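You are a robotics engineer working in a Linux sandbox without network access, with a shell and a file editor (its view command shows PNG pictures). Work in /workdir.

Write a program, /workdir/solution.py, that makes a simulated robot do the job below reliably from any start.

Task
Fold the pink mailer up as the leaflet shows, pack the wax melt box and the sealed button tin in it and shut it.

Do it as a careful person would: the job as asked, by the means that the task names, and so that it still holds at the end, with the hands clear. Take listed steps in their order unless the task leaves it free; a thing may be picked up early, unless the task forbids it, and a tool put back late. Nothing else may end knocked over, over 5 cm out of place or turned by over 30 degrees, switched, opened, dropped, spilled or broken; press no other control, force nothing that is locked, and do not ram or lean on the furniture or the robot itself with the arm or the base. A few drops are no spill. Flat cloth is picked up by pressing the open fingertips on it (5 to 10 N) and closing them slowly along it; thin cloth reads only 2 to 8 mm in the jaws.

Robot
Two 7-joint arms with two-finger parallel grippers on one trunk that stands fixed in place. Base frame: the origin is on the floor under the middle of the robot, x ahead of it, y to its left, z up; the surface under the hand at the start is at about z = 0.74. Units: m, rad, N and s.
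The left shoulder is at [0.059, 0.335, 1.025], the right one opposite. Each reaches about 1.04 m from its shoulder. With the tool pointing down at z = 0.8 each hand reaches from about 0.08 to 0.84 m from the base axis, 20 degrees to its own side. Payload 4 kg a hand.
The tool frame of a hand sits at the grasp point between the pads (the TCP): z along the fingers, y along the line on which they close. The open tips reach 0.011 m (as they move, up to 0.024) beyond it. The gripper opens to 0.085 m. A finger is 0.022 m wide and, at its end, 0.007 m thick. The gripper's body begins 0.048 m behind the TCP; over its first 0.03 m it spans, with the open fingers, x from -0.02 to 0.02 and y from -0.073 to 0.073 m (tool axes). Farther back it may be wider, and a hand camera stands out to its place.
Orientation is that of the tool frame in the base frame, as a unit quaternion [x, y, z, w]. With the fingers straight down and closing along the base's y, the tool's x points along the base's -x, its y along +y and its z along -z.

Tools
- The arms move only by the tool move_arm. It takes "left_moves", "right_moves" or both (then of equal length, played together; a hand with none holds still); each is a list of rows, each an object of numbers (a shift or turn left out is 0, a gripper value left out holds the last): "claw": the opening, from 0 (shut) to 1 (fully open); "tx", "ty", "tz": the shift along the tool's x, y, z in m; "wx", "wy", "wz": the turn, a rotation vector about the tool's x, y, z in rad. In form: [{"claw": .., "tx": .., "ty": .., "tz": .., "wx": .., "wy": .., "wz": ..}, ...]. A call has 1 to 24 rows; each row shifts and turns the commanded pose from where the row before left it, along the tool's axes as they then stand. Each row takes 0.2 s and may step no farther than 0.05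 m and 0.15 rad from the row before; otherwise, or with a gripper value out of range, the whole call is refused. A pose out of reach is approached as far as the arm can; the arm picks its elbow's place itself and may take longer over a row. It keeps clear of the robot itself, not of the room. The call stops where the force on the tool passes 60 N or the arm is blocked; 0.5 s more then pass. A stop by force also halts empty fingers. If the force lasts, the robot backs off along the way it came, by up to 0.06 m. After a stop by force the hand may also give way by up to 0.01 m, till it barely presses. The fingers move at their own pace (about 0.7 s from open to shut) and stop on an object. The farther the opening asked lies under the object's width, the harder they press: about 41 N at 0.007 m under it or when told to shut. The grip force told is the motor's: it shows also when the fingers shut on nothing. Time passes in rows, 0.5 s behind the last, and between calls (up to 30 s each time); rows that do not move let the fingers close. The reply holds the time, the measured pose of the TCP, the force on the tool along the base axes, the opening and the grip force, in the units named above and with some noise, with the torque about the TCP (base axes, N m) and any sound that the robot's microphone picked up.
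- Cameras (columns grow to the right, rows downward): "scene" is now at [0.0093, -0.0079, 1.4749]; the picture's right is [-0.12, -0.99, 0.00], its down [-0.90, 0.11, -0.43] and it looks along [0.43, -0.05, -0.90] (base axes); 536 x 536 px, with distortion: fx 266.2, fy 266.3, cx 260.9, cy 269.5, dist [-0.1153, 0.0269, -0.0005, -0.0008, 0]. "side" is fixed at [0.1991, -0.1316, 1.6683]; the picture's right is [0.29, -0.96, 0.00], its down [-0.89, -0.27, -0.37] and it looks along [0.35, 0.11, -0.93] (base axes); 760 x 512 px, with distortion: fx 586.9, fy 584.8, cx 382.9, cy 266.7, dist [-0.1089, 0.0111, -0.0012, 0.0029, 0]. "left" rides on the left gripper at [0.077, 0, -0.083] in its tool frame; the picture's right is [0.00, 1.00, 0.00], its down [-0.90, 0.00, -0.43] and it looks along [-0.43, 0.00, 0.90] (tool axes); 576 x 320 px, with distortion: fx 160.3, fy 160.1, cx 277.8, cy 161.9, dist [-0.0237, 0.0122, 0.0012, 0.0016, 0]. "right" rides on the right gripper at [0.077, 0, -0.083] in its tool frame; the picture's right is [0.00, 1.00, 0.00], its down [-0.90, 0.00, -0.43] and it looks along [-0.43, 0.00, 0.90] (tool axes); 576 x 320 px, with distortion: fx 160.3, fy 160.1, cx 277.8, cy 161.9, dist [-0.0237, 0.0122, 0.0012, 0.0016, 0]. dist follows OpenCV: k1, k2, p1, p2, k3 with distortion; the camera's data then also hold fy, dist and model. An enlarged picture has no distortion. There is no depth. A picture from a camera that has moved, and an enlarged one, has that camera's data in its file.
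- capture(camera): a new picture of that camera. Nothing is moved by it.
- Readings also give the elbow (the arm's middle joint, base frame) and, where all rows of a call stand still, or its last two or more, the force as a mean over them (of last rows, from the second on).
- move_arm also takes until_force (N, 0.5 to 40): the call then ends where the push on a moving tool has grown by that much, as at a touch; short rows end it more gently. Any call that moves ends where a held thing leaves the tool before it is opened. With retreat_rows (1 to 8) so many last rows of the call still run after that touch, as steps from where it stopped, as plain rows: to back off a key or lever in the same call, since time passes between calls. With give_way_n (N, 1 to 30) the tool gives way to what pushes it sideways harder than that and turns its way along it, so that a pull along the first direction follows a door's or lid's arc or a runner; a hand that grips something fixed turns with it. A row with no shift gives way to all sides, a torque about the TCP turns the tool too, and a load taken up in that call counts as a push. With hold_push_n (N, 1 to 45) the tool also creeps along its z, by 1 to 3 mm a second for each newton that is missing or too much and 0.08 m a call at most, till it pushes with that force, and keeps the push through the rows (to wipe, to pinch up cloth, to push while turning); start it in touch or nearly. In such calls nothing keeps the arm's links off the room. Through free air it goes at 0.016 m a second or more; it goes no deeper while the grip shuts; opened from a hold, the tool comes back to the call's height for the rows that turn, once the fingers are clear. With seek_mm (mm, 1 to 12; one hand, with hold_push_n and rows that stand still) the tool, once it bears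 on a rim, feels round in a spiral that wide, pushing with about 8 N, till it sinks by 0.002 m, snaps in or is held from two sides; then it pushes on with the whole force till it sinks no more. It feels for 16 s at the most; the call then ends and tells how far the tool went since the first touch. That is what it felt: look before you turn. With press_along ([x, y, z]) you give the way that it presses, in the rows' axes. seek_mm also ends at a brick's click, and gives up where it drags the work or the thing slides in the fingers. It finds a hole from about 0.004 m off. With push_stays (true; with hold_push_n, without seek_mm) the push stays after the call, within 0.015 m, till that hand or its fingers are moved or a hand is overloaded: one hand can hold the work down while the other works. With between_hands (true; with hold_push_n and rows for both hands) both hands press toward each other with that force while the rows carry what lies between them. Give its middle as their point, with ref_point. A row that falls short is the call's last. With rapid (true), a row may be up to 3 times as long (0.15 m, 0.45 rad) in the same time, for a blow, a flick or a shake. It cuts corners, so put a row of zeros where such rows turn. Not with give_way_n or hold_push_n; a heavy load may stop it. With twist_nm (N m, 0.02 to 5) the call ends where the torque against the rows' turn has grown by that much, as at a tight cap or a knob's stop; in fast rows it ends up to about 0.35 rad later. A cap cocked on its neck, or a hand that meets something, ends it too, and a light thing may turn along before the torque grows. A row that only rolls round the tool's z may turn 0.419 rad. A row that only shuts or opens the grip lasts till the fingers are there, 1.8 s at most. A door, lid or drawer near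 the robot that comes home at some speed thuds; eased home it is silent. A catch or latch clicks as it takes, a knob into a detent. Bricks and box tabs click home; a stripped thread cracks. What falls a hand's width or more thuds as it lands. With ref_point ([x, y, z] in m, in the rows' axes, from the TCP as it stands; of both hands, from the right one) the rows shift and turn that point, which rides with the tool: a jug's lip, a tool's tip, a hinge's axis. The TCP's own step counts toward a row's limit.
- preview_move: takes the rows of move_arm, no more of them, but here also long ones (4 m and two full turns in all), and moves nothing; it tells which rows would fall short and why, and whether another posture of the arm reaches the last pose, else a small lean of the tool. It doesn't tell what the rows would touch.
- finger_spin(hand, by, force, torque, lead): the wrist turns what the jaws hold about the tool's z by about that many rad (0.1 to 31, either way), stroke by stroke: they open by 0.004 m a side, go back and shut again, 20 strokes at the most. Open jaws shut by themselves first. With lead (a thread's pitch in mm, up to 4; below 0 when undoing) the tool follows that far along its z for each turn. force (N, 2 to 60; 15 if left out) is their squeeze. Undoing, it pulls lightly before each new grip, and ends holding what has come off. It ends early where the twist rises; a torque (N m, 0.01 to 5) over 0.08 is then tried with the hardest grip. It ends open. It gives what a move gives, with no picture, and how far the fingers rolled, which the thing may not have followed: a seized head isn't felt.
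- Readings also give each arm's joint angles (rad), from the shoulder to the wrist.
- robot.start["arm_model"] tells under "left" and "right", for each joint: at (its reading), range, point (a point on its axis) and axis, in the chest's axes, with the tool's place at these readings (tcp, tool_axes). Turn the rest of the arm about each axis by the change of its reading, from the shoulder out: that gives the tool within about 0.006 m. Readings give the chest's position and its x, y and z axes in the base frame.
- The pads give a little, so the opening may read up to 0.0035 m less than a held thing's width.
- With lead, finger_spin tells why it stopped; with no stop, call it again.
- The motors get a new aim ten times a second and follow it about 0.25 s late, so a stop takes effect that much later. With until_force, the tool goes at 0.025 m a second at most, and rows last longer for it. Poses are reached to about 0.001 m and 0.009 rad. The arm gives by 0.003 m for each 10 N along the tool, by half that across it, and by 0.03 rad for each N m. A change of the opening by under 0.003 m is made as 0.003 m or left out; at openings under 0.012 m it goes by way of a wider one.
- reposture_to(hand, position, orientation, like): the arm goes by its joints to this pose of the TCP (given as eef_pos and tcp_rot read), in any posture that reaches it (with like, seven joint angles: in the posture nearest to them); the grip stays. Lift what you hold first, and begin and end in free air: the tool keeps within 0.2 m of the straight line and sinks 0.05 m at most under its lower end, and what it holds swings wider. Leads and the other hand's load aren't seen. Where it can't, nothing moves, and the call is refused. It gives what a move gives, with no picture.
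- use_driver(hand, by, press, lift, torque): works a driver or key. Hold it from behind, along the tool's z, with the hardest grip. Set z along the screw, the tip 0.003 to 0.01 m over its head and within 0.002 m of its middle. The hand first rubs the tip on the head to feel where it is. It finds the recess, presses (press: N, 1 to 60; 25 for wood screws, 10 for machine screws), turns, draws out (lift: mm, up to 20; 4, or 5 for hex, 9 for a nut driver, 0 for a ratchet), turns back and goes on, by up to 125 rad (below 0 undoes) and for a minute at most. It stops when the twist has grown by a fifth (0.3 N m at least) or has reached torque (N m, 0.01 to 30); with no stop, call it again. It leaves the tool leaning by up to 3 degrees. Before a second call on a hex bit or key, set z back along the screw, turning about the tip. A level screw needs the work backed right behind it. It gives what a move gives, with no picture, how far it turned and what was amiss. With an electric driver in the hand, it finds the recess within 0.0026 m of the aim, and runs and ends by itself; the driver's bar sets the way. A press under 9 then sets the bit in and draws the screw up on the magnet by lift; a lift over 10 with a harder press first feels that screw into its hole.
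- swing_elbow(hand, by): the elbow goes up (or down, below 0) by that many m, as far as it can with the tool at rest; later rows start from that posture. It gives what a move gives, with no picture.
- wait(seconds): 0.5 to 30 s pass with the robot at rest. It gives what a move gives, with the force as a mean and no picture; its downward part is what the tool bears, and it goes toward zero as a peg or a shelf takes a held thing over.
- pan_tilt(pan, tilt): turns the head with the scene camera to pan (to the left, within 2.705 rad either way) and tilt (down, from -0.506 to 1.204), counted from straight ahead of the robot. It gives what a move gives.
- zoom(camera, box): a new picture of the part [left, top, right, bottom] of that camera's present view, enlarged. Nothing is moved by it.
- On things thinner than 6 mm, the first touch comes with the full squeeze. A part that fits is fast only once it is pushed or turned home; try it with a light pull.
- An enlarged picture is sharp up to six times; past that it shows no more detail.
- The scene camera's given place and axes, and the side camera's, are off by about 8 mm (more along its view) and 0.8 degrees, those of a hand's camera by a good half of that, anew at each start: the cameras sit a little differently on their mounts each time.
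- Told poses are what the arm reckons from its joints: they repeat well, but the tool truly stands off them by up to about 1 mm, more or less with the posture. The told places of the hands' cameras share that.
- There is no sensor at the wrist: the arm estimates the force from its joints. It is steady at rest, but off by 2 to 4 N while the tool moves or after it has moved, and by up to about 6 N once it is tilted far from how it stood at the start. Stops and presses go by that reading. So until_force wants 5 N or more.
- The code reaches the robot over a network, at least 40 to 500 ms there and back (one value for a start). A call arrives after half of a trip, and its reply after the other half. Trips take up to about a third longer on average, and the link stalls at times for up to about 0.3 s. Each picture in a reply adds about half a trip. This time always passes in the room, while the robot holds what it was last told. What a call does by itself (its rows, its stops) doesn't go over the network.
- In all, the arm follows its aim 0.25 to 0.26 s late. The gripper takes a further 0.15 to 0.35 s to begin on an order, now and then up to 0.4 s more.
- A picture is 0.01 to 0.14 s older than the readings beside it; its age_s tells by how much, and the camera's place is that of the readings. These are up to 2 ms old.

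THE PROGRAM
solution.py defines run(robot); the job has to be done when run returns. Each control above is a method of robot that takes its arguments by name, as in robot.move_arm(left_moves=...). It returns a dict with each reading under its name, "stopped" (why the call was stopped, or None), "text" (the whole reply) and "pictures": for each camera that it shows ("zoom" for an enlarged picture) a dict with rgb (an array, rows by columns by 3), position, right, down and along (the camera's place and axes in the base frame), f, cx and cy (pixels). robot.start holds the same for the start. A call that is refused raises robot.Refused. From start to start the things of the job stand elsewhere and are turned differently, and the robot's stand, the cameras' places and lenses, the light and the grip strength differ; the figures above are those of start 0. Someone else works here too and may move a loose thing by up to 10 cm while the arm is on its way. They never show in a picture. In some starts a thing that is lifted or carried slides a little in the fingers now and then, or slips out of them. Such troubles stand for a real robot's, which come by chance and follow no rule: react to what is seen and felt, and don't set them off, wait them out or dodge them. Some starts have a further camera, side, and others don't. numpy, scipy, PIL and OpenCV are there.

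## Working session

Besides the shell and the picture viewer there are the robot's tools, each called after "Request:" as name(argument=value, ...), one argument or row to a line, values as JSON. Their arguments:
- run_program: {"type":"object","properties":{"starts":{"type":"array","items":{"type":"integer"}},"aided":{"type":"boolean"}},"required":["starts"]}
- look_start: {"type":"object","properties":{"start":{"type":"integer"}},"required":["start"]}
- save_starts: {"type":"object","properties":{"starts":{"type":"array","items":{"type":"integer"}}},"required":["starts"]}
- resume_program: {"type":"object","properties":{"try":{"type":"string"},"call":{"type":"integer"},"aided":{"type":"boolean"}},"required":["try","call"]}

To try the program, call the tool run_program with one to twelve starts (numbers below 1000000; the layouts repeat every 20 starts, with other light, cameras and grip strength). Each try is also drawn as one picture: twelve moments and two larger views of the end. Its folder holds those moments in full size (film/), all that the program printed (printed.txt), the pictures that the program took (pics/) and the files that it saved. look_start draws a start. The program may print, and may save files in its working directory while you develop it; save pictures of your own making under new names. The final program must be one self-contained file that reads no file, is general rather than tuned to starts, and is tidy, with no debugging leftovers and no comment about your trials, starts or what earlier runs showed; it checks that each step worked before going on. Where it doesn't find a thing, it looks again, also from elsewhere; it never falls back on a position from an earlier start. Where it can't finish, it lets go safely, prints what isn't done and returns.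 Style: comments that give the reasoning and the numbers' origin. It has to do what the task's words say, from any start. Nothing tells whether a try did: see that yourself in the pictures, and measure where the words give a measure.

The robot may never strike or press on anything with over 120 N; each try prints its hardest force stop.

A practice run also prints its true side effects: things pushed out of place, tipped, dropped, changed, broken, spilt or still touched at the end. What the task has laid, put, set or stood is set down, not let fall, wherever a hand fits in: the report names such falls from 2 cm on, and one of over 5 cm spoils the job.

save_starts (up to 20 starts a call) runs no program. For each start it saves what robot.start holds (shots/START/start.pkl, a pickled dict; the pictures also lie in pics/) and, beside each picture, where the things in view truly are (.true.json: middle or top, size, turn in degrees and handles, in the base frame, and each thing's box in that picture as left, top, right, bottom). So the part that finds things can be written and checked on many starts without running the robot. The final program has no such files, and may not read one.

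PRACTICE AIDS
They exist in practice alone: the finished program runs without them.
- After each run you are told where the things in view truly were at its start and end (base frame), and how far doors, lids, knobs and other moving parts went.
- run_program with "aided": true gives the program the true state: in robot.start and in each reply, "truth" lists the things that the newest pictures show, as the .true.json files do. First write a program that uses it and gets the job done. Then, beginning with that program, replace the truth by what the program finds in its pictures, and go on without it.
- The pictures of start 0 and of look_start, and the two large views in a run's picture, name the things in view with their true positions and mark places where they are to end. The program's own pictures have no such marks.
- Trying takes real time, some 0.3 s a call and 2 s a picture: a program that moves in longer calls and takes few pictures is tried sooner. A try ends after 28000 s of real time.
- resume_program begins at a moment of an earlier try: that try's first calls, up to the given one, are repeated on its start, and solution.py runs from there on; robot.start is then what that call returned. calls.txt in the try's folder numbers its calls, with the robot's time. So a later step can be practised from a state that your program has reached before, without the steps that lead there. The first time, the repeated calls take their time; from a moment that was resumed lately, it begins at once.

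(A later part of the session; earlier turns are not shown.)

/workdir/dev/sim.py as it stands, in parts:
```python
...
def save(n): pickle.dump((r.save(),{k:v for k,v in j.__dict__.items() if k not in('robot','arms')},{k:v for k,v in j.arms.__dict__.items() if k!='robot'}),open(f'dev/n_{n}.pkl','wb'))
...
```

```bash
cd /workdir; cat src/a_geo.py src/b_arms.py
```

```text
"""Fold the pink mailer, pack the wax melt box and the button tin in it, and shut it.

Lengths are in mm and angles in degrees. Poses are 4 x 4 matrices. Most are given in the mailer's
frame: the origin is on the table under the middle of its floor, x runs to the right, y toward
the lid, z up. A hand is named by its side, +1 or -1; the arms are mirror images, so a move is
written for the right hand and mirrored for the left.

A model of the blank, panels hinged on creases, is fitted to the pictures to tell where the mailer
is and how far each crease is folded. Waypoints are the model's dimensions plus room for the fingers.
"""
from contextlib import suppress

import cv2
import numpy as np
from scipy.optimize import least_squares
from scipy.spatial.transform import Rotation

RIGHT, LEFT = 1, -1
HAND = {RIGHT: 'right', LEFT: 'left'}
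TABLE = 740.0  # height of the table top, from the robot's description
inv = np.linalg.inv


class Failed(Exception):
    """A step did not have the effect that it should have had."""


# ---------------------------------------------------------------- geometry

def sin(angle):
    return np.sin(np.radians(angle))


def cos(angle):
    return np.cos(np.radians(angle))


def wrap(angle, low=-180, period=360):
    return (angle - low) % period + low


def rot(x=0, y=0, z=0):
    """Rotation matrix of a rotation vector."""
    return cv2.Rodrigues(np.radians([x, y, z]))[0]


def pose(point=(0, 0, 0), rotation=np.eye(3)):
    matrix = np.eye(4)
    matrix[:3, :3], matrix[:3, 3] = rotation, point
    return matrix


def shift(x=0, y=0, z=0):
    return pose((x, y, z))


def about(rotation, point):
    """The motion that turns everything about a point."""
    return pose(np.asarray(point, float) - rotation @ point, rotation)


def apply(matrix, points):
    return np.asarray(points, float) @ matrix[:3, :3].T + matrix[:3, 3]


def frame(place):
    """The frame of a thing that lies on the table at (x, y, yaw), in the base frame."""
    return pose((place[0], place[1], TABLE), rot(z=place[2]))


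def span(start, end, step):
    """Even steps from just after start up to end."""
    return np.linspace(start, end, max(1, int(np.ceil(abs(end - start) / step))) + 1)[1:]


def down(azimuth, lean=0):
    """Fingers down, the hand's camera toward the azimuth, the wrist leaning out toward +x.

    At -90 the camera is on the robot's side and the jaws close along x; at 180 they close along y.
    """
    return rot(y=lean) @ rot(z=azimuth) @ np.diag([1., -1, -1])


def tip_reach(opening):
    """How far the tips stand beyond the TCP: they swing on 57.5 mm links, from 11 mm when open."""
    return np.sqrt(57.5 ** 2 - (opening / 2 - 5.6) ** 2) - 33


def tips(point, rotation, opening=0, offset=(0, 0, 0)):
    """The TCP pose that puts the middle between the tips, plus an offset in tool axes, at a point."""
    return pose(point - rotation @ (np.array([0, 0, tip_reach(opening)]) + offset), rotation)


def mirror(matrix, side):
    return matrix if side == RIGHT else np.diag([-1., 1, 1, 1]) @ matrix @ np.diag([1., -1, 1, 1])


# ---------------------------------------------------------------- the blank

CARD = 2.7  # thickness; the creases hinge in the middle of it
MID = CARD / 2
FRONT, BACK, LID, FLAP = -52.6, 52.6, 117.6, 218.9  # y of the cross creases in the flat blank
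WALL = 65  # height of the walls


def blank_panels():
    """For each panel, as measured on the flat blank: parent, a point on the crease, its axis, outline."""
    def band(x, near, far):
        return [(-x, near), (x, near), (x, far), (-x, far)]

    def both_halves(half):
        return half + [(-x, y) for x, y in reversed(half)]

    panels = {
        'floor': (None, (0, 0), (0, 0), band(93.3, FRONT, BACK)),
        'front': ('floor', (0, FRONT), (-1, 0),
                  both_halves([(90, FRONT), (90, -117.5), (11, -117.5), (8, -109.5), (1, -106.5)])),
        'back': ('floor', (0, BACK), (1, 0), band(90, BACK, LID)),
        'lid': ('back', (0, LID), (1, 0), band(82, LID, FLAP)),
        'flap': ('lid', (0, FLAP), (1, 0), both_halves([(76.5, FLAP), (76.5, 258), (72, 269), (60, 277)])),
    }
    ear = np.array([(89.9, 55.8), (133, 55.8), (137, 59), (137, 100), (113, 114), (89.9, 115.5)])
    tabbed = [(165, 49), (227, 46.5), (227, 38), (230, 35), (230, 19), (227, 16)]
    for side, hand in HAND.items():
        for name, parent, crease, outline in (
                ('front ear', 'front', 89.9, ear * (1, -1)),
                ('back ear', 'back', 89.9, ear),
                ('outer', 'floor', 93.3, [(93.3, -53), (158.3, -53), (158.3, 53), (93.3, 53)]),
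                ('top', f'{hand} outer', 158.3, [(158.3, -49), (165, -49), (165, 49), (158.3, 49)]),
                ('inner', f'{hand} top', 165, tabbed + [(x, -y) for x, y in reversed(tabbed)]),
                ('wing', 'lid', 82, [(82, 120), (100, 125), (114, 135), (136, 163), (136, 192), (82, 212)])):
            panels[f'{hand} {name}'] = (parent, (side * crease, 0), (0, -side), np.array(outline) * (side, 1))
    return panels


PANELS = blank_panels()


def panel_frames(folds):
    """Where each panel of the flat blank has been carried to by the given crease angles."""
    frames = {None: np.eye(4)}
    for name, (parent, crease, axis, _) in PANELS.items():
        frames[name] = frames[parent] @ about(rot(*np.multiply(axis, folds.get(name, 0))), [*crease, MID])
    del frames[None]
    return frames


def along_outline(outline, step):
    """Evenly spaced points on a closed outline, and the direction in which it runs at each."""
    points, directions = [], []
    for start, end in zip(np.array(outline), np.roll(outline, -1, 0)):
        length = np.linalg.norm(end - start)
        count = max(1, round(length / step))
        points.append(start + np.outer((np.arange(count) + .5) / count, end - start))
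        directions.append(np.tile((end - start) / length, (count, 1)))
    return np.vstack(points), np.vstack(directions)


def at_height(points, z):
    return np.c_[points, np.full(len(points), z)]


def panel_points(folds, step=12, inset=0):
    """Points round all panels, drawn in toward each panel's middle by the share inset."""
    points = []
    for name, matrix in panel_frames(folds).items():
        rim = along_outline(PANELS[name][3], step)[0]
        points.append(apply(matrix, at_height(rim + inset * (rim.mean(0) - rim), MID)))
    return np.vstack(points)


# ---------------------------------------------------------------- moving

class OutOfReach(Failed):
    """An arm has fallen short of a pose."""


class Slipped(Failed):
    """What a hand carried has left its fingers."""


def to_chart(matrix, side):
    """Position, lean and azimuth of a base frame pose.

    Straight lines in these numbers never roll the wrist through the end of its range, which lies
    45 degrees from the posture with the camera toward the robot.
    """
    z = matrix[:3, 2]
    level = np.hypot(*z[:2])
    lean = np.array([z[1], -z[0]]) * np.degrees(np.arctan2(level, -z[2])) / max(level, 1e-9)
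    upright = rot(*-lean) @ matrix[:3, :3]
    return np.array([*matrix[:3, 3], *lean, wrap(np.degrees(np.arctan2(upright[1, 0], upright[0, 0])), -135 * side)])


def from_chart(chart):
    return pose(chart[:3], rot(*chart[3:5]) @ down(chart[5]))


def row_between(start, end):
    step = inv(start) @ end
    values = (*step[:3, 3] / 1000, *Rotation.from_matrix(step[:3, :3]).as_rotvec())
    return {key: round(float(value), 8) for key, value in zip(('tx', 'ty', 'tz', 'wx', 'wy', 'wz'), values)}


class Arms:
    """Turns paths of poses, given in self.frame, into the relative rows of move_arm."""

    def __init__(self, robot):
        self.robot, self.reading, self.frame = robot, robot.start, np.eye(4)
        self.command = {side: self.measured(side) for side in HAND}
        self.claw = {side: None for side in HAND}
        self.clicks = 0

    def measured(self, side):
        return pose(np.multiply(self.reading[f'{HAND[side]}_eef_pos'], 1000),
                    Rotation.from_quat(self.reading[f'{HAND[side]}_tcp_rot']).as_matrix())

    def aim(self, side):
        return inv(self.frame) @ self.command[side]

    def opening(self, side):
        return self.reading[f'{HAND[side]}_opening'] * 1000

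    def force(self, side):
        return self.frame[:3, :3].T @ self.reading[f'{HAND[side]}_ft_force']

    def limbs(self):
        """Balls, as (centre, radius) in the base frame, that cover the fingers, hands and forearms."""
        balls = []
        for side, hand in HAND.items():
            tool, half = self.measured(side), self.opening(side) / 2
            for way in (-1, 1):
                finger = np.linspace((0, way * (half + 4), tip_reach(2 * half) - 8), (0, way * (half / 2 + 24), -45), 7)
                balls += zip(apply(tool, finger), np.linspace(14, 24, 7))
            wrist, elbow = apply(tool, (0, 0, -310)), np.multiply(self.reading[f'{hand}_elbow'], 1000)
            arm = np.vstack([np.linspace(apply(tool, (0, 0, -110)), wrist, 6), np.linspace(wrist, elbow, 10)])
            balls += [(point, 55) for point in arm]
        return balls

    def note(self, reading):
        """Keep a reply, and count the clicks that the microphone heard."""
        self.reading = reading
        self.clicks += sum(line.count('click') for line in reading['text'].splitlines() if line.startswith('heard'))

    def wait(self, seconds):
        self.note(self.robot.wait(seconds=seconds))

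    def reposture(self, side, target, joints):
        """Go to a pose in the base frame with about these joint angles, unless the arm has them already."""
        if np.abs(np.subtract(self.reading[f'{HAND[side]}_joint angles'], joints)).max() > .15:
            self.note(self.robot.reposture_to(hand=HAND[side], position=(target[:3, 3] / 1000).tolist(), like=joints,
                                              orientation=Rotation.from_matrix(target[:3, :3]).as_quat().tolist()))
            self.command[side] = self.measured(side)

    def rows(self, waypoints, step, turn):
        """The rows of one call, the poses where they end, and how many waypoints are behind each row."""
        here = {side: self.command[side] for side in waypoints[0]}
        rows, passed = {side: [] for side in here}, [0]
        for index, waypoint in enumerate(waypoints):
            start = {side: to_chart(here[side], side) for side in here}
            change = {side: to_chart(waypoint[side], side) - start[side] for side in here}
            length = max(max(np.linalg.norm(d[:3]) / step, (np.hypot(*d[3:5]) + abs(d[5])) / turn)
                         for d in change.values())
            count = max(1, int(np.ceil(length - 1e-6)))
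            for k in range(1, count + 1):
                if len(passed) > 24:  # a call takes 24 rows
                    return rows, here, passed
                passed.append(index + (k == count))
                for side in here:
                    there = from_chart(start[side] + change[side] * k / count)
                    rows[side].append(row_between(here[side], there))
                    here[side] = there
        return rows, here, passed

    def go(self, paths, grip=None, step=45, turn=8.4, dwell=0, touch=None, carrying=False):
        """Move each hand of paths through its poses, together. True if the move ended at a touch.

        grip gives openings, which are ordered with the first row; step and turn limit a row, by default to
        just under the 50 mm and 0.15 rad allowed; dwell adds rows at rest; touch is the force that ends the move.
        """
        paths = {side: path if isinstance(path, list) else [path] for side, path in paths.items()}
        count = max(map(len, paths.values())) + dwell
        waypoints = [{side: self.frame @ path[min(i, len(path) - 1)] for side, path in paths.items()}
                     for i in range(count)]
        setbacks = 0
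        while waypoints:
            rows, ends, passed = self.rows(waypoints, step, turn)
            for side, opening in (grip or {}).items():
                if opening != self.claw[side]:
                    self.claw[side] = opening
                    rows[side][0]['claw'] = float(np.clip(opening / 85, 0, 1))
            options = {'until_force': touch} if touch else {}
            self.note(self.robot.move_arm(**{f'{HAND[side]}_moves': rows[side] for side in rows}, **options))
            stop, short = self.reading['stopped'], 'out of reach' in self.reading['text']
            self.command.update({side: self.measured(side) for side in rows} if stop or short else ends)
            if not stop and not short:
                waypoints = waypoints[passed[-1]:]
                continue
            setbacks += 1
            if not stop:
                # Rows are relative: after one that fell short, the last waypoint is aimed at anew.
                waypoints = waypoints[min(passed[-1], len(waypoints) - 1):]
            elif 'left the tool' in stop:
                if carrying:
                    raise Slipped('it slipped out of the fingers')
                # Card that merely lay between the fingers is reported in this way, too.
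                waypoints = waypoints[passed[int(stop.split('row ')[1].split()[0]) - 1]:]
                self.claw.update({side: None for side in grip or {}})
            elif touch and 'as much as was asked' in stop:
                return True
            else:
                raise Failed(stop)
            if setbacks > 3:
                raise OutOfReach('a pose is out of reach')
        return False

    def grip(self, side, opening):
        self.go({side: self.aim(side)}, grip={side: opening})

    def back_out(self, side, distance):
        self.go({side: self.aim(side) @ shift(z=-distance)})
```

```bash
cd /workdir; cat src/c_vis.py; ls runs/068_start6001/pics | grep png | tr '\n' ' '; sed -n 70,125p runs/068_start6001/calls.txt | cut -c1-170
```

```text
# ---------------------------------------------------------------- seeing

def sample(image, pixels):
    """Values of an image at an array of (column, row) positions; 0 outside it."""
    flat = np.asarray(pixels, np.float32).reshape(-1, 2)
    count = len(flat)
    grid = np.pad(flat, ((0, 1024 - count % 1024), (0, 0))).reshape(-1, 1024, 2)
    values = cv2.remap(np.asarray(image, np.float32), grid[..., 0], grid[..., 1], cv2.INTER_LINEAR)
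    return values.ravel()[:count].reshape(np.shape(pixels)[:-1])


def fill(image, outline, value=1):
    cv2.fillPoly(image, [np.round(np.multiply(outline, 16)).astype(np.int32)], value, shift=4)


def disc(radius):
    return cv2.getStructuringElement(cv2.MORPH_ELLIPSE, (2 * radius + 1,) * 2)


RIMS = [along_outline(panel[3], 5) for panel in PANELS.values()]
RIM_PANEL = np.concatenate([np.full(len(rim[0]), i) for i, rim in enumerate(RIMS)])
RIM_POINTS, RIM_DIRECTIONS = (np.vstack(part) for part in zip(*RIMS))
# Corners and points between them, since the lenses bend straight edges.
OUTLINES = [np.linspace(panel[3], np.roll(panel[3], -1, 0), 3, endpoint=False, axis=1).reshape(-1, 2)
            for panel in PANELS.values()]


def folded(points, panels, place, folds):
    """Points of the flat blank, each on the panel of that index, in the base frame."""
    matrices = (frame(place) @ np.array(list(panel_frames(folds).values())))[panels]
    return np.einsum('nij,nj->ni', matrices[:, :3, :3], points) + matrices[:, :3, 3]


class View:
    """A picture, sorted by colour, with the means to project into it."""

    def __init__(self, picture, error, limbs=()):
        self.error = error  # the camera's offset on its mount: a shift and a turn, in its own axes
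        self.origin = np.multiply(picture['position'], 1000)
        self.axes = np.array([picture['right'], picture['down'], picture['along']])
        self.focal = np.array([picture['f'], picture.get('fy', picture['f'])])
        self.centre = np.array([picture['cx'], picture['cy']]) - .5
        self.lens = picture.get('dist', np.zeros(5))
        # Ratios to green stay the same in light and shade. Measured logarithms, as (red, blue): table
        # (-0.125, 0.055), card (0.31, 0), wax box (0.22, 0.35), tin (under -0.4, 0), wood (over 0.1, under -0.25).
        rgb = cv2.GaussianBlur(picture['rgb'].astype(np.float32), (0, 0), .8) + 4
        red, blue = np.log(rgb[..., 0] / rgb[..., 1]), np.log(rgb[..., 2] / rgb[..., 1])
        lit, glaring = rgb.max(-1) > 55, rgb.max(-1) > 252
        # A camera's colour cast is read off the table: nothing else that is as large in the picture is as blue.
        coolness = np.where(lit, blue - red, -1)
        bluest = coolness >= np.percentile(coolness, 93)
        bare = lit & ~glaring & (np.hypot(red - np.median(red[bluest]), blue - np.median(blue[bluest])) < .08)
        if bare.mean() > .01:
            red -= (np.median(red[bare]) + .125) * ~glaring
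            blue -= (np.median(blue[bare]) - .055) * ~glaring
        # Black fingers and white arms take on the colour of the light, so whatever they may cover is left out.
        hidden = np.zeros(red.shape, np.uint8)
        for point, radius in limbs:
            depth = (point - self.origin) @ self.axes[2]
            if depth > 2 * radius:
                cv2.circle(hidden, tuple(map(int, self.project(point))), int(radius * self.focal[0] / depth), 1, -1)
        clear = lit & (hidden == 0)
        self.red = red
        self.card = clear & (red > np.where(glaring, .08, .14)) & (np.abs(blue) < .14)
        self.table = lit & (red < np.where(glaring, -.03, -.05)) & (red > -.28) & (blue > -.03) & (blue < .2)
        # Strong glare burns card as white as paper, while the table stays tinted.
        self.maybe_card = self.card | clear & glaring & (red >= -.03) & (np.abs(blue) < .14)
        # Glare pales the tin's label to (-0.2, -0.04), which is still greener than the table.
        self.colours = {'teal': lit & ((red < -.33) & (blue < .2) | (red < -.16) & (blue < -.015)),
                        'purple': (rgb.max(-1) > 25) & (red > .03) & (blue > np.where(lit, .15, .25)),
                        'pale': clear & (rgb.min(-1) > 100) & (red > -.05) & (blue > -.14) & ~self.card}
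        # +1 on card, -1 on what is surely not card, 0 where one can't tell.
        self.vote = np.float32(self.card) - (self.table | clear & ~self.maybe_card & ((red < .14) | (blue < -.25)))

    def project(self, points):
        local = ((points - self.origin) @ self.axes.T - self.error[:3]) @ rot(*self.error[3:])
        x, y = np.moveaxis(np.clip(local[..., :2] / np.maximum(local[..., 2:], 1), -3, 3), -1, 0)
        k1, k2, p1, p2, _ = self.lens
        r2 = x * x + y * y
        gain = 1 + k1 * r2 + k2 * r2 * r2
        return np.stack([x * gain + 2 * p1 * x * y + p2 * (r2 + 2 * x * x),
                         y * gain + p1 * (r2 + 2 * y * y) + 2 * p2 * x * y], -1) * self.focal + self.centre

    def silhouette(self, place, folds):
        """The pixels that the model covers."""
        image = np.zeros(self.red.shape, np.uint8)
        for outline, matrix in zip(OUTLINES, panel_frames(folds).values()):
            for z in (0, CARD):
                fill(image, self.project(apply(frame(place) @ matrix, at_height(outline, z))))
        return image

    def agreement(self, place, folds):
        """Card less background inside the model's silhouette, in square mm at the mailer."""
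        pixel = np.linalg.norm(frame(place)[:3, 3] - self.origin) / self.focal[0]
        return float((self.silhouette(place, folds) * self.vote).sum()) * pixel ** 2

    def edges(self, place, folds, reach):
        """Rim points on the model's silhouette, their panels, the card's edge next to each, its normal."""
        low, high = at_height(RIM_POINTS, 0), at_height(RIM_POINTS, CARD)
        pixels, upper, ahead = (self.project(folded(points, RIM_PANEL, place, folds))
                                for points in (low, high, low + at_height(RIM_DIRECTIONS, 0)))
        normals = (ahead - pixels)[:, ::-1] * (1, -1)
        normals /= np.maximum(np.linalg.norm(normals, axis=1, keepdims=True), 1e-6)
        model = self.silhouette(place, folds)
        normals[sample(model, pixels + 3 * normals) > sample(model, pixels - 3 * normals)] *= -1
        outer = (((upper - pixels) * normals).sum(1) > 0)[:, None]
        points, pixels = np.where(outer, high, low), np.where(outer, upper, pixels)
        on_rim = ((sample(model, pixels + 2 * normals) + sample(model, pixels + 5 * normals) < .1)
                  & (sample(model, pixels - 2 * normals) > .9))
        # The edge is where the colour is half way between card 3 pixels inside and table 3 outside.
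        steps = np.arange(-reach - 3, reach + 3.1, .5)
        line = pixels[:, None] + steps[:, None] * normals[:, None]
        red = sample(self.red, line)
        half = (red[:, :-13] + red[:, 13:]) / 2
        before, after = red[:, 6:-7] - half, red[:, 7:-6] - half
        is_edge = ((sample(self.maybe_card, line)[:, :-13] > .9) & (sample(self.table, line)[:, 13:] > .9)
                   & (before > 0) & (after <= 0))
        distance = np.where(is_edge, steps[6:-7] + .5 * before / np.maximum(before - after, 1e-6), 99)
        distance = distance[np.arange(len(distance)), np.abs(distance).argmin(1)]
        good = on_rim & (distance < 99)
        return points[good], RIM_PANEL[good], (pixels + distance[:, None] * normals)[good], normals[good]


def search_mailer(view, place, folds, reach, turn, inset=.12):
    """The place within reach and turn of the given one that lays most of the model on card, and that share."""
    points = panel_points(folds, 30, inset)
    best = (place, -1)
    for reach, turn, step in ((reach, turn, 20), (15, 6, 5)):  # coarse, then fine
        centre = best[0]
        steps = np.arange(-reach, reach + 1, step)
        shifts = at_height(np.stack(np.meshgrid(steps, steps), -1).reshape(-1, 2), 0)
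        for yaw in np.arange(-turn, turn + .1, step * .4):
            pixels = view.project(apply(frame(centre + (0, 0, yaw)), points) + shifts[:, None])
            scores = sample(view.vote, pixels).mean(1)
            if scores.max() > best[1]:
                best = (centre + (*shifts[scores.argmax(), :2], yaw), scores.max())
    return best


def scan_fold(views, place, folds, name, angles):
    """Of the angles at which a crease fits the pictures about equally well, the nearest to the expected one."""
    scores = np.array([sum(view.agreement(place, {**folds, name: angle}) for view in views) for angle in angles])
    # Leaving the expected angle has to be paid for, with 2 square mm a degree.
    return angles[(scores - 2 * np.abs(angles - folds.get(name, 0))).argmax()]


def fit_mailer(views, place, folds, loose=(), errors=()):
    """Fit the place, the loose creases and the cameras' errors to the card's edges.

    Returns the place, the folds and the number of edge points within 1.5 pixels of the model.
    """
    def unpack(x):
        for error, values in zip(errors, x[3 + len(loose):].reshape(-1, 6)):
            error[:] = values
        return x[:3], {**folds, **dict(zip(loose, x[3:]))}

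    def misses(x):
        model = unpack(x)
        return np.concatenate([((view.project(folded(points, panels, *model)) - pixels) * normals).sum(1)
                               for view, (points, panels, pixels, normals) in zip(views, edges)])

    def residuals(x):  # edges that lie far off weigh less
        miss = misses(x)
        return np.r_[miss / (1 + (3 * miss / reach) ** 2) ** .25, (x - expected) / doubt]

    x = np.concatenate([place, [folds.get(name, 0) for name in loose], *errors])
    expected = np.r_[x[:3 + len(loose)], np.zeros(6 * len(errors))]
    # The cameras' errors are of the size that the robot's description gives.
    doubt = np.array([10, 10, 5] + [5] * len(loose) + [5, 5, 5, .5, .5, .5] * len(errors))
    for reach in (12, 6, 3):  # how many pixels from the model an edge is looked for
        edges = [view.edges(*unpack(x), reach) for view in views]
        x = least_squares(residuals, x, x_scale='jac', max_nfev=12).x
    return *unpack(x), int((np.abs(misses(x)) < 1.5).sum())


class Item:
    """A thing to be packed: its measured size, and the part of it that shows its colour."""
    HEIGHT = 17

    def __init__(self, name, colour, width, length):
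        self.name, self.colour, self.width, self.length, self.place = name, colour, width, length, None
        self.is_round = width == length
        if self.is_round:  # the tin's label, 41 mm across, on its top
            self.corners = np.array([(20.5 * cos(a), 20.5 * sin(a), self.HEIGHT) for a in range(0, 360, 10)])
        else:
            self.corners = np.array([(x * length / 2, y * width / 2, z)
                                     for x in (-1, 1) for y in (-1, 1) for z in (0, self.HEIGHT)])

    def footprint(self, place):
        if self.is_round:
            return np.array([place[:2] + self.width / 2 * np.array([cos(a), sin(a)]) for a in range(0, 360, 30)])
        rim = along_outline(np.array([(-1, -1), (1, -1), (1, 1), (-1, 1)]) * (self.length / 2, self.width / 2), 9)[0]
        return apply(frame(place), at_height(rim, 0))[:, :2]

    def find(self, view, centre, reach, floor=0):
        """Its place (x, y, yaw) in the base frame within reach of the centre, or None."""
        cell = max(1, reach / 300)
        steps = np.arange(-reach, reach, cell)
        grid = np.stack(np.meshgrid(steps + centre[0], steps + centre[1]), -1)
        top = TABLE + floor + self.HEIGHT
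        # The picture is laid out on the plane of the item's top, where sizes are true.
        pixels = view.project(np.dstack([grid, np.full(grid.shape[:2], top)]))
        coloured, pale = (np.uint8(sample(view.colours[colour], pixels) > .5) for colour in (self.colour, 'pale'))
        masks = [cv2.morphologyEx(coloured, cv2.MORPH_CLOSE, disc(int(9 / cell)))]
        if not self.is_round:
            # From afar the thin frame round the wax box's white label is lost, so the label is taken in, too.
            labelled = coloured | pale & (cv2.distanceTransform(1 - coloured, cv2.DIST_L2, 3) < 45 / cell)
            masks.append(cv2.morphologyEx(cv2.morphologyEx(labelled, cv2.MORPH_CLOSE, disc(int(4 / cell))),
                                          cv2.MORPH_OPEN, disc(int(4 / cell))))
        directions = np.array([(cos(a), sin(a)) for a in range(0, 360, 15)])

        def extents(x):
            corners = apply(frame(x[:3]), self.corners + (0, 0, floor))
            rays = corners - view.origin
            seen = view.origin[:2] + rays[:, :2] * (top - view.origin[2]) / rays[:, 2:]
            return (seen @ directions.T).max(0) + x[3]  # x[3]: blur makes the patch larger or smaller all round

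        # A patch counts as the item if its outline fits the item's to within a pixel and 1.5 mm.
        best, least = None, 1
        contours = [contour for mask in masks
                    for contour in cv2.findContours(mask, cv2.RETR_EXTERNAL, cv2.CHAIN_APPROX_SIMPLE)[0]]
        for contour in contours:
            hull = cv2.convexHull(grid[contour[:, 0, 1], contour[:, 0, 0]].astype(np.float32))[:, 0]
            if cv2.contourArea(hull) < .3 * self.width * self.length:
                continue
            middle, (first, second), yaw = cv2.minAreaRect(hull)
            found = (hull @ directions.T).max(0)
            guess = [*middle, yaw + 90 * (first < second), 0]
            fit = least_squares(lambda x: np.r_[extents(x) - found, 1.5 * x[3]], guess)
            pixel = np.linalg.norm(view.origin - (*middle, top)) / view.focal[0]
            misfit = np.sqrt(np.mean(fit.fun ** 2)) / (1.5 + pixel)
            if misfit < least:
                best, least = fit.x[:3], misfit
        return best


class Room:
    """A map of the table: how far each point is from what stands on it, apart from the job's things."""
    CELL = 4
    CORNER = np.array([100, -600])

    def __init__(self, view, own_points):
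        x, y = np.meshgrid(np.arange(225) * self.CELL + self.CORNER[0], np.arange(300) * self.CELL + self.CORNER[1])
        bare = (sample(view.table, view.project(np.dstack([x, y, np.full(x.shape, TABLE)]))) > .5).astype(np.uint8)
        bare = cv2.morphologyEx(bare, cv2.MORPH_OPEN, disc(2))
        _, labels, stats, _ = cv2.connectedComponentsWithStats(bare)
        large = np.isin(labels, 1 + np.flatnonzero(stats[1:, cv2.CC_STAT_AREA] > 300))
        # The table's edges run along the base axes. The blank may hang over its front and right ones.
        self.front = x[0, (large.sum(0) > 15).argmax()]
        self.right = y[(large.sum(1) > 15).argmax(), 0]
        own = np.zeros_like(bare)
        for column, row in np.round(self.cells(own_points)).astype(int):
            cv2.circle(own, (column, row), 3, 1, -1)
        own = cv2.morphologyEx(own, cv2.MORPH_CLOSE, disc(14))
        free = large | (own > 0) | (x < self.front + 12) | (y < self.right + 12)
        free = cv2.morphologyEx(free.astype(np.uint8), cv2.MORPH_CLOSE, disc(2))
        self.distance = self.CELL * (cv2.distanceTransform(free, cv2.DIST_L2, 5)
                                     - cv2.distanceTransform(1 - free, cv2.DIST_L2, 5))

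    def cells(self, points):
        return (np.asarray(points)[..., :2] - self.CORNER) / self.CELL

    def clearance(self, points):
        return sample(self.distance, self.cells(points))

    def nearest_free(self, place, points, margin=85):
        """The nearest place, turned alike and at least margin behind the table's edge, where the points are clear."""
        steps = np.arange(-150, 151, 5)
        shifts = np.stack(np.meshgrid(steps, steps), -1).reshape(-1, 2)
        clear = self.clearance(apply(frame(place), points)[:, :2] + shifts[:, None]).min(1)
        lacking = np.maximum(0, 14 - clear) + np.maximum(0, self.front + margin - place[0] - shifts[:, 0])
        # Giving way toward the robot is preferred to giving way sideways.
        return place + (*shifts[(20 * lacking + np.hypot(shifts[:, 0], 2 * shifts[:, 1])).argmin()], 0)

000_left.png 000_right.png 000_scene.png 000_side.png 005_scene.png 006_zoom.png 008_right.png 011_right.png 013_right.png 019_left.png 022_left.png 024_left.png 029_zoom.png 030_zoom.png 031_zoom.png 032_zoom.png 035_zoom.png 041_zoom.png 043_zoom.png 049_zoom.png 052_zoom.png 058_zoom.png 065_zoom.png 066_left.png 067_right.png 086_zoom.png 087_left.png 094_zoom.png 095_left.png 123_zoom.png 124_right.png 138_zoom.png 139_left.png 163_zoom.png 164_left.png 188_zoom.png 189_left.png 70 122.8 s move_arm
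71 129.9 s reposture_to
72 135.3 s move_arm
73 137.6 s move_arm
74 137.7 s zoom
75 138.0 s capture
76 139.4 s move_arm
77 141.2 s move_arm
78 142.2 s move_arm
79 143.8 s move_arm
80 145.7 s reposture_to
81 151.3 s move_arm
82 152.7 s move_arm
83 154.6 s move_arm
84 156.7 s move_arm
85 158.5 s move_arm
86 163.9 s move_arm
87 164.9 s move_arm
88 165.9 s move_arm
89 167.0 s move_arm
90 168.0 s move_arm
91 178.6 s wait
92 179.4 s move_arm
93 180.6 s move_arm
94 183.1 s move_arm
95 184.5 s move_arm
96 186.3 s move_arm
97 189.9 s move_arm
98 190.0 s zoom
99 190.2 s capture
100 191.8 s move_arm
101 192.8 s move_arm
102 194.0 s move_arm
103 195.2 s move_arm
104 196.2 s move_arm
105 197.4 s move_arm
106 199.8 s move_arm
107 202.2 s reposture_to
108 211.3 s reposture_to
109 216.7 s move_arm
110 219.0 s move_arm
111 219.1 s zoom
112 219.3 s capture
113 220.6 s move_arm
114 222.0 s move_arm
115 222.8 s move_arm
116 224.5 s reposture_to
117 230.1 s move_arm
118 231.9 s move_arm
119 232.9 s move_arm
120 234.3 s move_arm
121 236.1 s move_arm
122 237.3 s move_arm
123 238.3 s move_arm
124 240.5 s move_arm
125 241.7 s move_arm
```

```bash
cd /workdir; python3 - <<'E'
from PIL import Image
import os
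def mont(files,out,cols=3,w=620):
    ims=[Image.open(f).convert('RGB') for f in files]
    ims=[i.resize((w,int(i.height*w/i.width))) for i in ims]
    rows=[ims[i:i+cols] for i in range(0,len(ims),cols)]
    H=sum(max(i.height for i in r) for r in rows)
    M=Image.new('RGB',(w*cols,H)); y=0
    for r in rows:
        for k,i in enumerate(r): M.paste(i,(k*w,y))
        y+=max(i.height for i in r)
    M.save(out)
p='runs/068_start6001/pics/'
mont([p+n+'.png' for n in ('094_zoom','123_zoom','138_zoom','095_left','124_right','139_left')],'dev/v.png')
E
ls runs/068_start6001 runs/068_start6001/film
```

```text
runs/068_start6001:
calls.txt
film
film.png
pics
printed.txt
solution.py

runs/068_start6001/film:
00_0s.png
01_15s.png
02_39s.png
03_58s.png
04_75s.png
05_103s.png
06_130s.png
07_164s.png
08_202s.png
09_243s.png
10_312s.png
11_363s.png
```

View /workdir/dev/v.png

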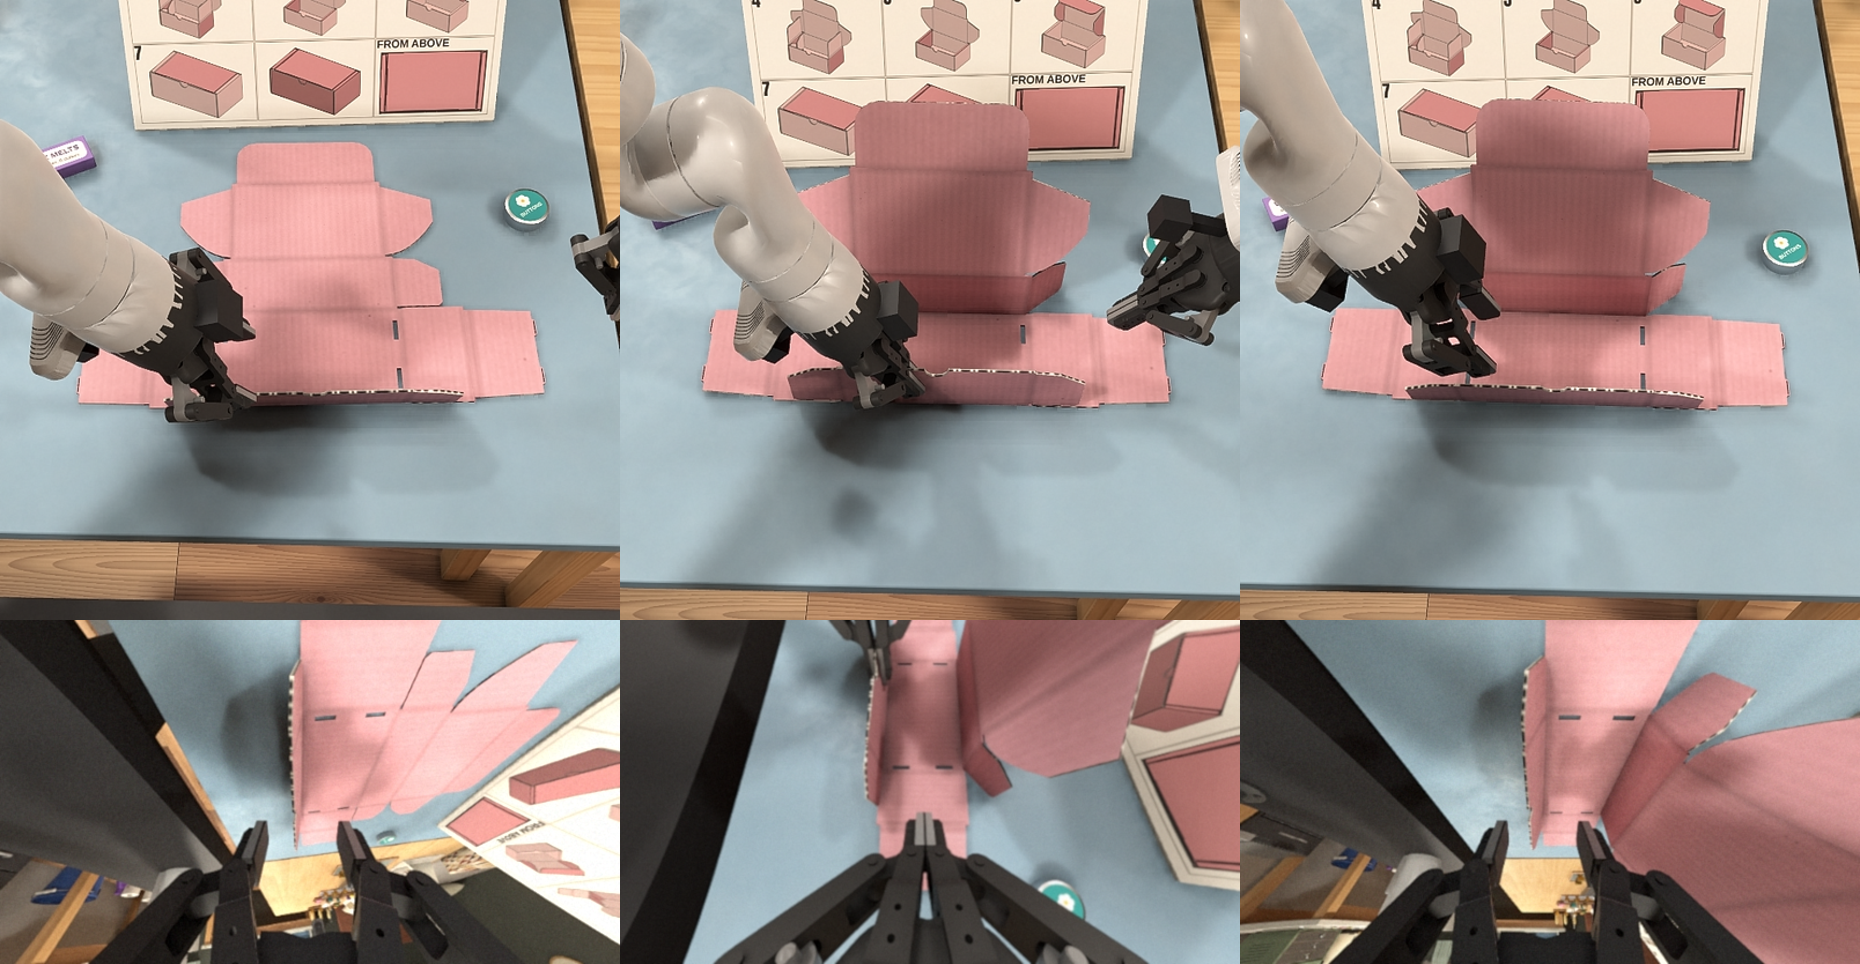

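```bash
cd /workdir; cat dev/mk.py; cat dev/data.py; ls dev; cat runs/068_start6001/pics/123_zoom.json; cat runs/068_start12011/printed.txt
```

```text
"""mk.py final | [trust=1] [last=N | n=STEPS] [state=RUN:STEP,RUN:STEP] [watch=A[,B]] [once=1]"""
import sys,glob
o=dict(a.split('=') if '=' in a else (a,1) for a in sys.argv[1:])
s=''.join(open(f).read() for f in sorted(glob.glob('/workdir/src/*.py')))
if 'final' not in o:
    st={}
    for x in filter(None,o.get('state','').split(',')):
        run,i=x.split(':'); d='/workdir/runs/'+(run.replace('_','_start') if 'start' not in run else run)
        l=[l for l in open(d+'/log.txt') if l.startswith(i+' ') or l.startswith('end')][0]; print(d,l.strip())
        st[float(l.split()[-1][:-1])]=open(f'{d}/state_{i}.txt').read()
    assert len(st)==len(list(filter(None,o.get('state','').split(','))))
    s+=open('/workdir/dev/dbg.py').read().replace('__TRUST__',o.get('trust','0')).replace('__STATE__',repr(st)).replace('__LAST__',o.get('last','None')).replace('__N__',o.get('n','None')).replace('__WATCH__','['+o.get('watch','')+']').replace('__TRIES__',o.get('once','0'))
if 'hook' in o: s+=open('/workdir/dev/'+o['hook']+'.py').read()
open('/workdir/solution.py','w').write(s); compile(s,'s','exec')
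import pickle,glob,sys,time
for f in('a_geo','b_arms','c_vis'): exec(open(f'/workdir/src/{f}.py').read())
np.set_printoptions(precision=1,suppress=True,linewidth=200)
def ns(v): return '('+','.join('%.1f'%x if abs(x)<9.95 else '%.0f'%x for x in v)+')'
def tplace(t): return np.array([t['centre'][0]*1000,t['centre'][1]*1000,t['yaw']])
def records(pat,kind):
    for d in sorted(glob.glob(f'/workdir/runs/{pat}/data.pkl')):
        f=open(d,'rb')
        while True:
            try: r=pickle.load(f)
            except EOFError: break
            if r.get('kind')==kind: r['run']=d.split('/')[-2].replace('_start',':'); yield r
ITEMS={'wax melt box':Item('wax melt box','purple',36,78),'button tin':Item('button tin','teal',48,48)}
cal.py
cam.py
col.py
core.py
ctl.py
data.py
dbg.py
design.py
e1.py
ed.py
ends.py
f.py
final_059.py
final_065.py
geo.py
h_back.py
h_back.txt
h_blank.py
h_both.py
h_nudge.py
h_shut.py
ik.py
iv.py
k2.py
kin.py
lib0.py
m_scene.png
mk.py
mk.sh
mont.py
n_box.pkl
n_packed.pkl
n_wings.pkl
ov.py
ov2.py
p.sh
probe.py
rect.png
rect.py
rep.py
s_back.pkl
s_ears.pkl
s_flap.pkl
s_pack.pkl
s_steady.pkl
s_wings.pkl
scan.py
sim.py
src_046
src_047
src_049
src_057
src_059
src_065
steps.py
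summ.py
t0.py
t1.py
t2.py
ti.py
ti2.py
tm.py
top.py
tw.py
v.png
v1.py
v2.py
v3.py
v4.py
v5.py
v6.py
vb.sh
vis.py
wm.py
{"position": [0.012, 0.0, 1.4767], "right": [0.0006, -1.0, 0.0], "down": [-0.8906, -0.0005, -0.4547], "along": [0.4547, 0.0003, -0.8906], "f": 744.5, "cx": 279.8, "cy": 350.0, "age_s": 0.018}fold the back wall: the right hand does not hold the lid
The mailer is folded, packed and shut.
```

```bash
cd /workdir; cat dev/dbg.py; python3 dev/mk.py last=3
```

```text
# ======== development wrapper
import pickle, zlib, base64, traceback
TRUST = __TRUST__
STATE = __STATE__
LAST = __LAST__
WATCH = __WATCH__
NS = __N__
TRIES = __TRIES__
def ns(v): return '('+','.join('%.1f'%x if abs(x)<9.95 else '%.0f'%x for x in v)+')'
def log(*a): open('log.txt','a').write(' '.join(map(str,a))+'\n')
def key(n): return n.replace('pink mailer ','').replace('wall top','top').replace(' wall','').replace('lid wing','wing').replace('tuck ','').replace('sealed ','')
def short(k): return k.replace('right ','R').replace('left ','L').replace('front ear','fe').replace('back ear','be')
class Proxy:
    def __init__(s,r): s.r=r; s.start=r.start; s.Refused=r.Refused; s.n=0; s.truth={}; s.fresh={}; s.t=s.t0=0; s.q={h:r.start[h+'_joint angles'] for h in('left','right')}
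    def __getattr__(s,name):
        f=getattr(s.r,name)
        def call(**k):
            r=f(**k); s.n+=1; s.t=r.get('time_s',s.t)
            if name=='reposture_to' and np.abs(np.subtract(r[k['hand']+'_joint angles'],k['like'])).max()>.15: log(f'   {s.n}> reposture {k["hand"]} {s.t-s.t0:.0f}s got',ns(r[k['hand']+'_joint angles']),r['stopped'])
            s.t0=s.t
            if name=='move_arm': pickle.dump(dict(kind='move',call=s.n,step=STEPN[0],args=k,q0=s.q,q1={h:r[h+'_joint angles'] for h in('left','right')},stop=r['stopped'],short='out of reach' in r['text'],t=s.t,F={h:r[h+'_ft_force'] for h in('left','right')},w={h:r[h+'_opening'] for h in('left','right')}),open('data.pkl','ab'))
            if 'left_joint angles' in r: s.q={h:r[h+'_joint angles'] for h in('left','right')}
            if name in('capture','zoom'):
                T={key(t['name']):t for t in r.get('truth') or []}; s.truth.update(T); s.fresh.update(T)
            elif name=='move_arm':
                x=[l for l in r['text'].split('\n') if 'out of reach' in l or l.startswith('heard')]
                if any('out of reach' in l for l in x): x+=[h[0]+ns(r[h+'_joint angles']) for h in('left','right') if h+' hand out of reach' in r['text']]
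                if r['stopped']: x.append(r['stopped'][:90])
                x+=[f"{h[0]}F{ns(r[h+'_ft_force'])}" for h in('left','right') if np.linalg.norm(r[h+'_ft_force'])>42]
                if WATCH and STEP[0] and WATCH[0]<=STEPN[0]<=WATCH[-1]:
                    try: c=s.r.capture(camera='side')
                    except s.Refused: c=s.r.zoom(camera='scene',box=[150,150,380,340])
                    s.n+=1; T={key(t['name']):t for t in c.get('truth') or []}; im=list(c['pictures'].values())[0]['rgb']
                    if im.shape[1]==760: im=im[60:400,150:650]
                    cv2.imwrite(f'w{s.n-1:03d}.jpg',im[:,:,::-1]); m=T.get('pink mailer'); F=inv(J[0].arms.frame)
                    log(f'   {s.n-1}w',*[f"{h[0]}{ns(apply(F,np.multiply(r[h+'_eef_pos'],1000)))}F{ns(F[:3,:3]@r[h+'_ft_force'])}w{r[h+'_opening']*1000:.1f} q{ns(r[h+'_joint angles'])}" for h in('left','right') if h+'_moves' in k],
                        'M'+ns([*apply(F,np.multiply(m['centre'],1000)),wrap(m['yaw']-J[0].place[2])]) if m else '',*[short(n)+'=%.0f'%t['now'] for n,t in sorted(T.items()) if 'now' in t and abs(t['now']-SEEN.get(n,0))>3 and not SEEN.update({n:t['now']})])
                if x: log(f'   {s.n}>',' | '.join(x).replace('hand out of reach, approached as far as the arm can','SHORT').replace(' at its end (1 is at the shoulder)','')[:200])
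            return r
        return call
_vi=View.__init__
def vinit(s,picture,error,limbs=()): _vi(s,picture,error,limbs); s.args=(picture,error.copy(),limbs); VIEWS.append(s)
VIEWS=[]; View.__init__=vinit
def tplace(t): return np.array([t['centre'][0]*1000,t['centre'][1]*1000,t['yaw']])
def dump(kind,**k):
    pickle.dump(dict(kind=kind,call=P.n,truth=dict(P.truth),fresh=list(P.fresh),**k),open('data.pkl','ab'))
_measure=Job.measure
def measure(s,hands=(),**ranges):
    P.fresh={}; VIEWS.clear(); before=(s.place.copy(),dict(s.folds)); err=None; out=False
    try: out=_measure(s,hands,**ranges)
    except Failed as e: err=e
    if P.truth:
        if ranges and TRUST:
            try: P.capture(camera='side')
            except P.Refused: pass
        dump('measure',views=[v.args for v in VIEWS],before=before,ranges=ranges,holder=s.holder,step=STEP[0])
        t=tplace(P.truth['pink mailer']); d=s.place-t; d[2]=wrap(d[2]); bad=('pink mailer' in P.fresh) and (np.abs(d)>(4,4,2.5)).any()
        o=[f"{short(k)}={s.folds[k]:.0f}/{P.truth[k]['now']:.0f}"+'?'*(k not in P.fresh) for k in ranges if k in P.truth]
        o+=[f"[{short(k)} {v['now']:.0f}]" for k,v in sorted(P.fresh.items()) if 'now' in v and k not in ranges and abs(v['now']-s.folds.get(k,0))>9]
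        if 'lid' in P.fresh and 'lid' not in ranges and 'lid' in s.folds: o.append(f"lid{P.truth['lid']['now']:.0f}")
        log(f'  {P.n} M{ns(s.place)} err{ns(d)}'+'!'*int(bad),*o,'MOVED'*int(out),err or '')
        if TRUST:
            if bad or err: s.set_place(s.place-d); err=None
            for k in ranges:
                if k in P.fresh and abs(s.folds[k]-P.truth[k]['now'])>5: s.folds[k]=P.truth[k]['now']
    else: log(f'  {P.n} M{ns(s.place)}',*[f"{short(k)}={s.folds[k]:.0f}" for k in ranges],'MOVED'*int(out),err or '')
    if err: raise err
    return out
Job.measure=measure
_find=Item.find
def find(s,view,centre,reach,floor=0):
    f=_find(s,view,centre,reach,floor)
    if s.name in P.truth:
        t=tplace(P.truth[s.name]); dump('item',view=view.args,name=s.name,args=(centre,reach,floor))
        log(f'  {P.n} {s.name[:3]} true{ns(t)} z{P.truth[s.name]["centre"][2]*1000-TABLE:.0f}',None if f is None else 'err'+ns([*(f-t)[:2],wrap((f-t)[2],-90,180)*(not s.is_round)]))
    else: log(f'  {P.n} {s.name[:3]}',None if f is None else ns(f))
    return f
Item.find=find
for _n in('park','drag','slide','withdraw','push_aside','look_closer','nudge'):
    def _w(s,*a,_f=getattr(Job,_n),_n=_n):
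        log(f'  {P.n} {_n}',ns(a[0][-1]) if _n=='drag' else ns(a[0]) if _n=='slide' else ''); return _f(s,*a)
    setattr(Job,_n,_w)
STEP=['']; STEPN=[0]; SEEN={}; J=[0]
def pack_state(j,i):
    d={k:v for k,v in j.__dict__.items() if k not in('robot','arms','wax','tin','room','whole_scene')}
    w={k:v for k,v in j.whole_scene.__dict__.items() if k in('origin','axes','focal','centre','lens')}
    return base64.b64encode(zlib.compress(pickle.dumps((i,P.n,d,{k:v for k,v in j.arms.__dict__.items() if k in('frame','command','claw')},j.wax.__dict__,j.tin.__dict__,{**j.room.__dict__,'distance':j.room.distance.round().astype('i2')},w)))).decode()
_print=print
def print(*a): _print(*a); log('PRINT',*a)
def run(robot):
    global P
    P=Proxy(robot); j=J[0]=Job(P); first=0
    if STATE:
        first,P.n,d,a,w,t,room,v=pickle.loads(zlib.decompress(base64.b64decode(STATE[min(STATE,key=lambda t:abs(t-robot.start['time_s']))]))); j.__dict__.update(d); j.arms.__dict__.update(a); j.wax.place=w['place']; j.tin.place=t['place']
        j.room=Room.__new__(Room); j.room.__dict__.update(room); j.whole_scene=View.__new__(View); j.whole_scene.__dict__.update(v,error=j.errors['scene'],red=np.zeros((536,536)))
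    for i,(title,step) in list(enumerate(j.steps()))[first:LAST if NS is None else first+NS]:
        STEP[0]=title; STEPN[0]=i; log(f'{i} {title} @{P.n} {P.t:.0f}s')
        if i: open(f'state_{i}.txt','w').write(pack_state(j,i))
        try:
            if TRIES: step(); continue
            if not j.attempt(title,step): print('Not done:',title); return
        except Exception: log(traceback.format_exc()); raise
        if i==0: log('  bench',ns(j.bench),'front',j.room.front,'right',j.room.right,*[ns(e) for e in j.errors.values()]); P.truth and log('  err',ns(j.place-tplace(P.truth['pink mailer'])))
    open(f'state_{i+1}.txt','w').write(pack_state(j,i+1)); log(f'end @{P.n} {P.t:.0f}s'); print('done')
```

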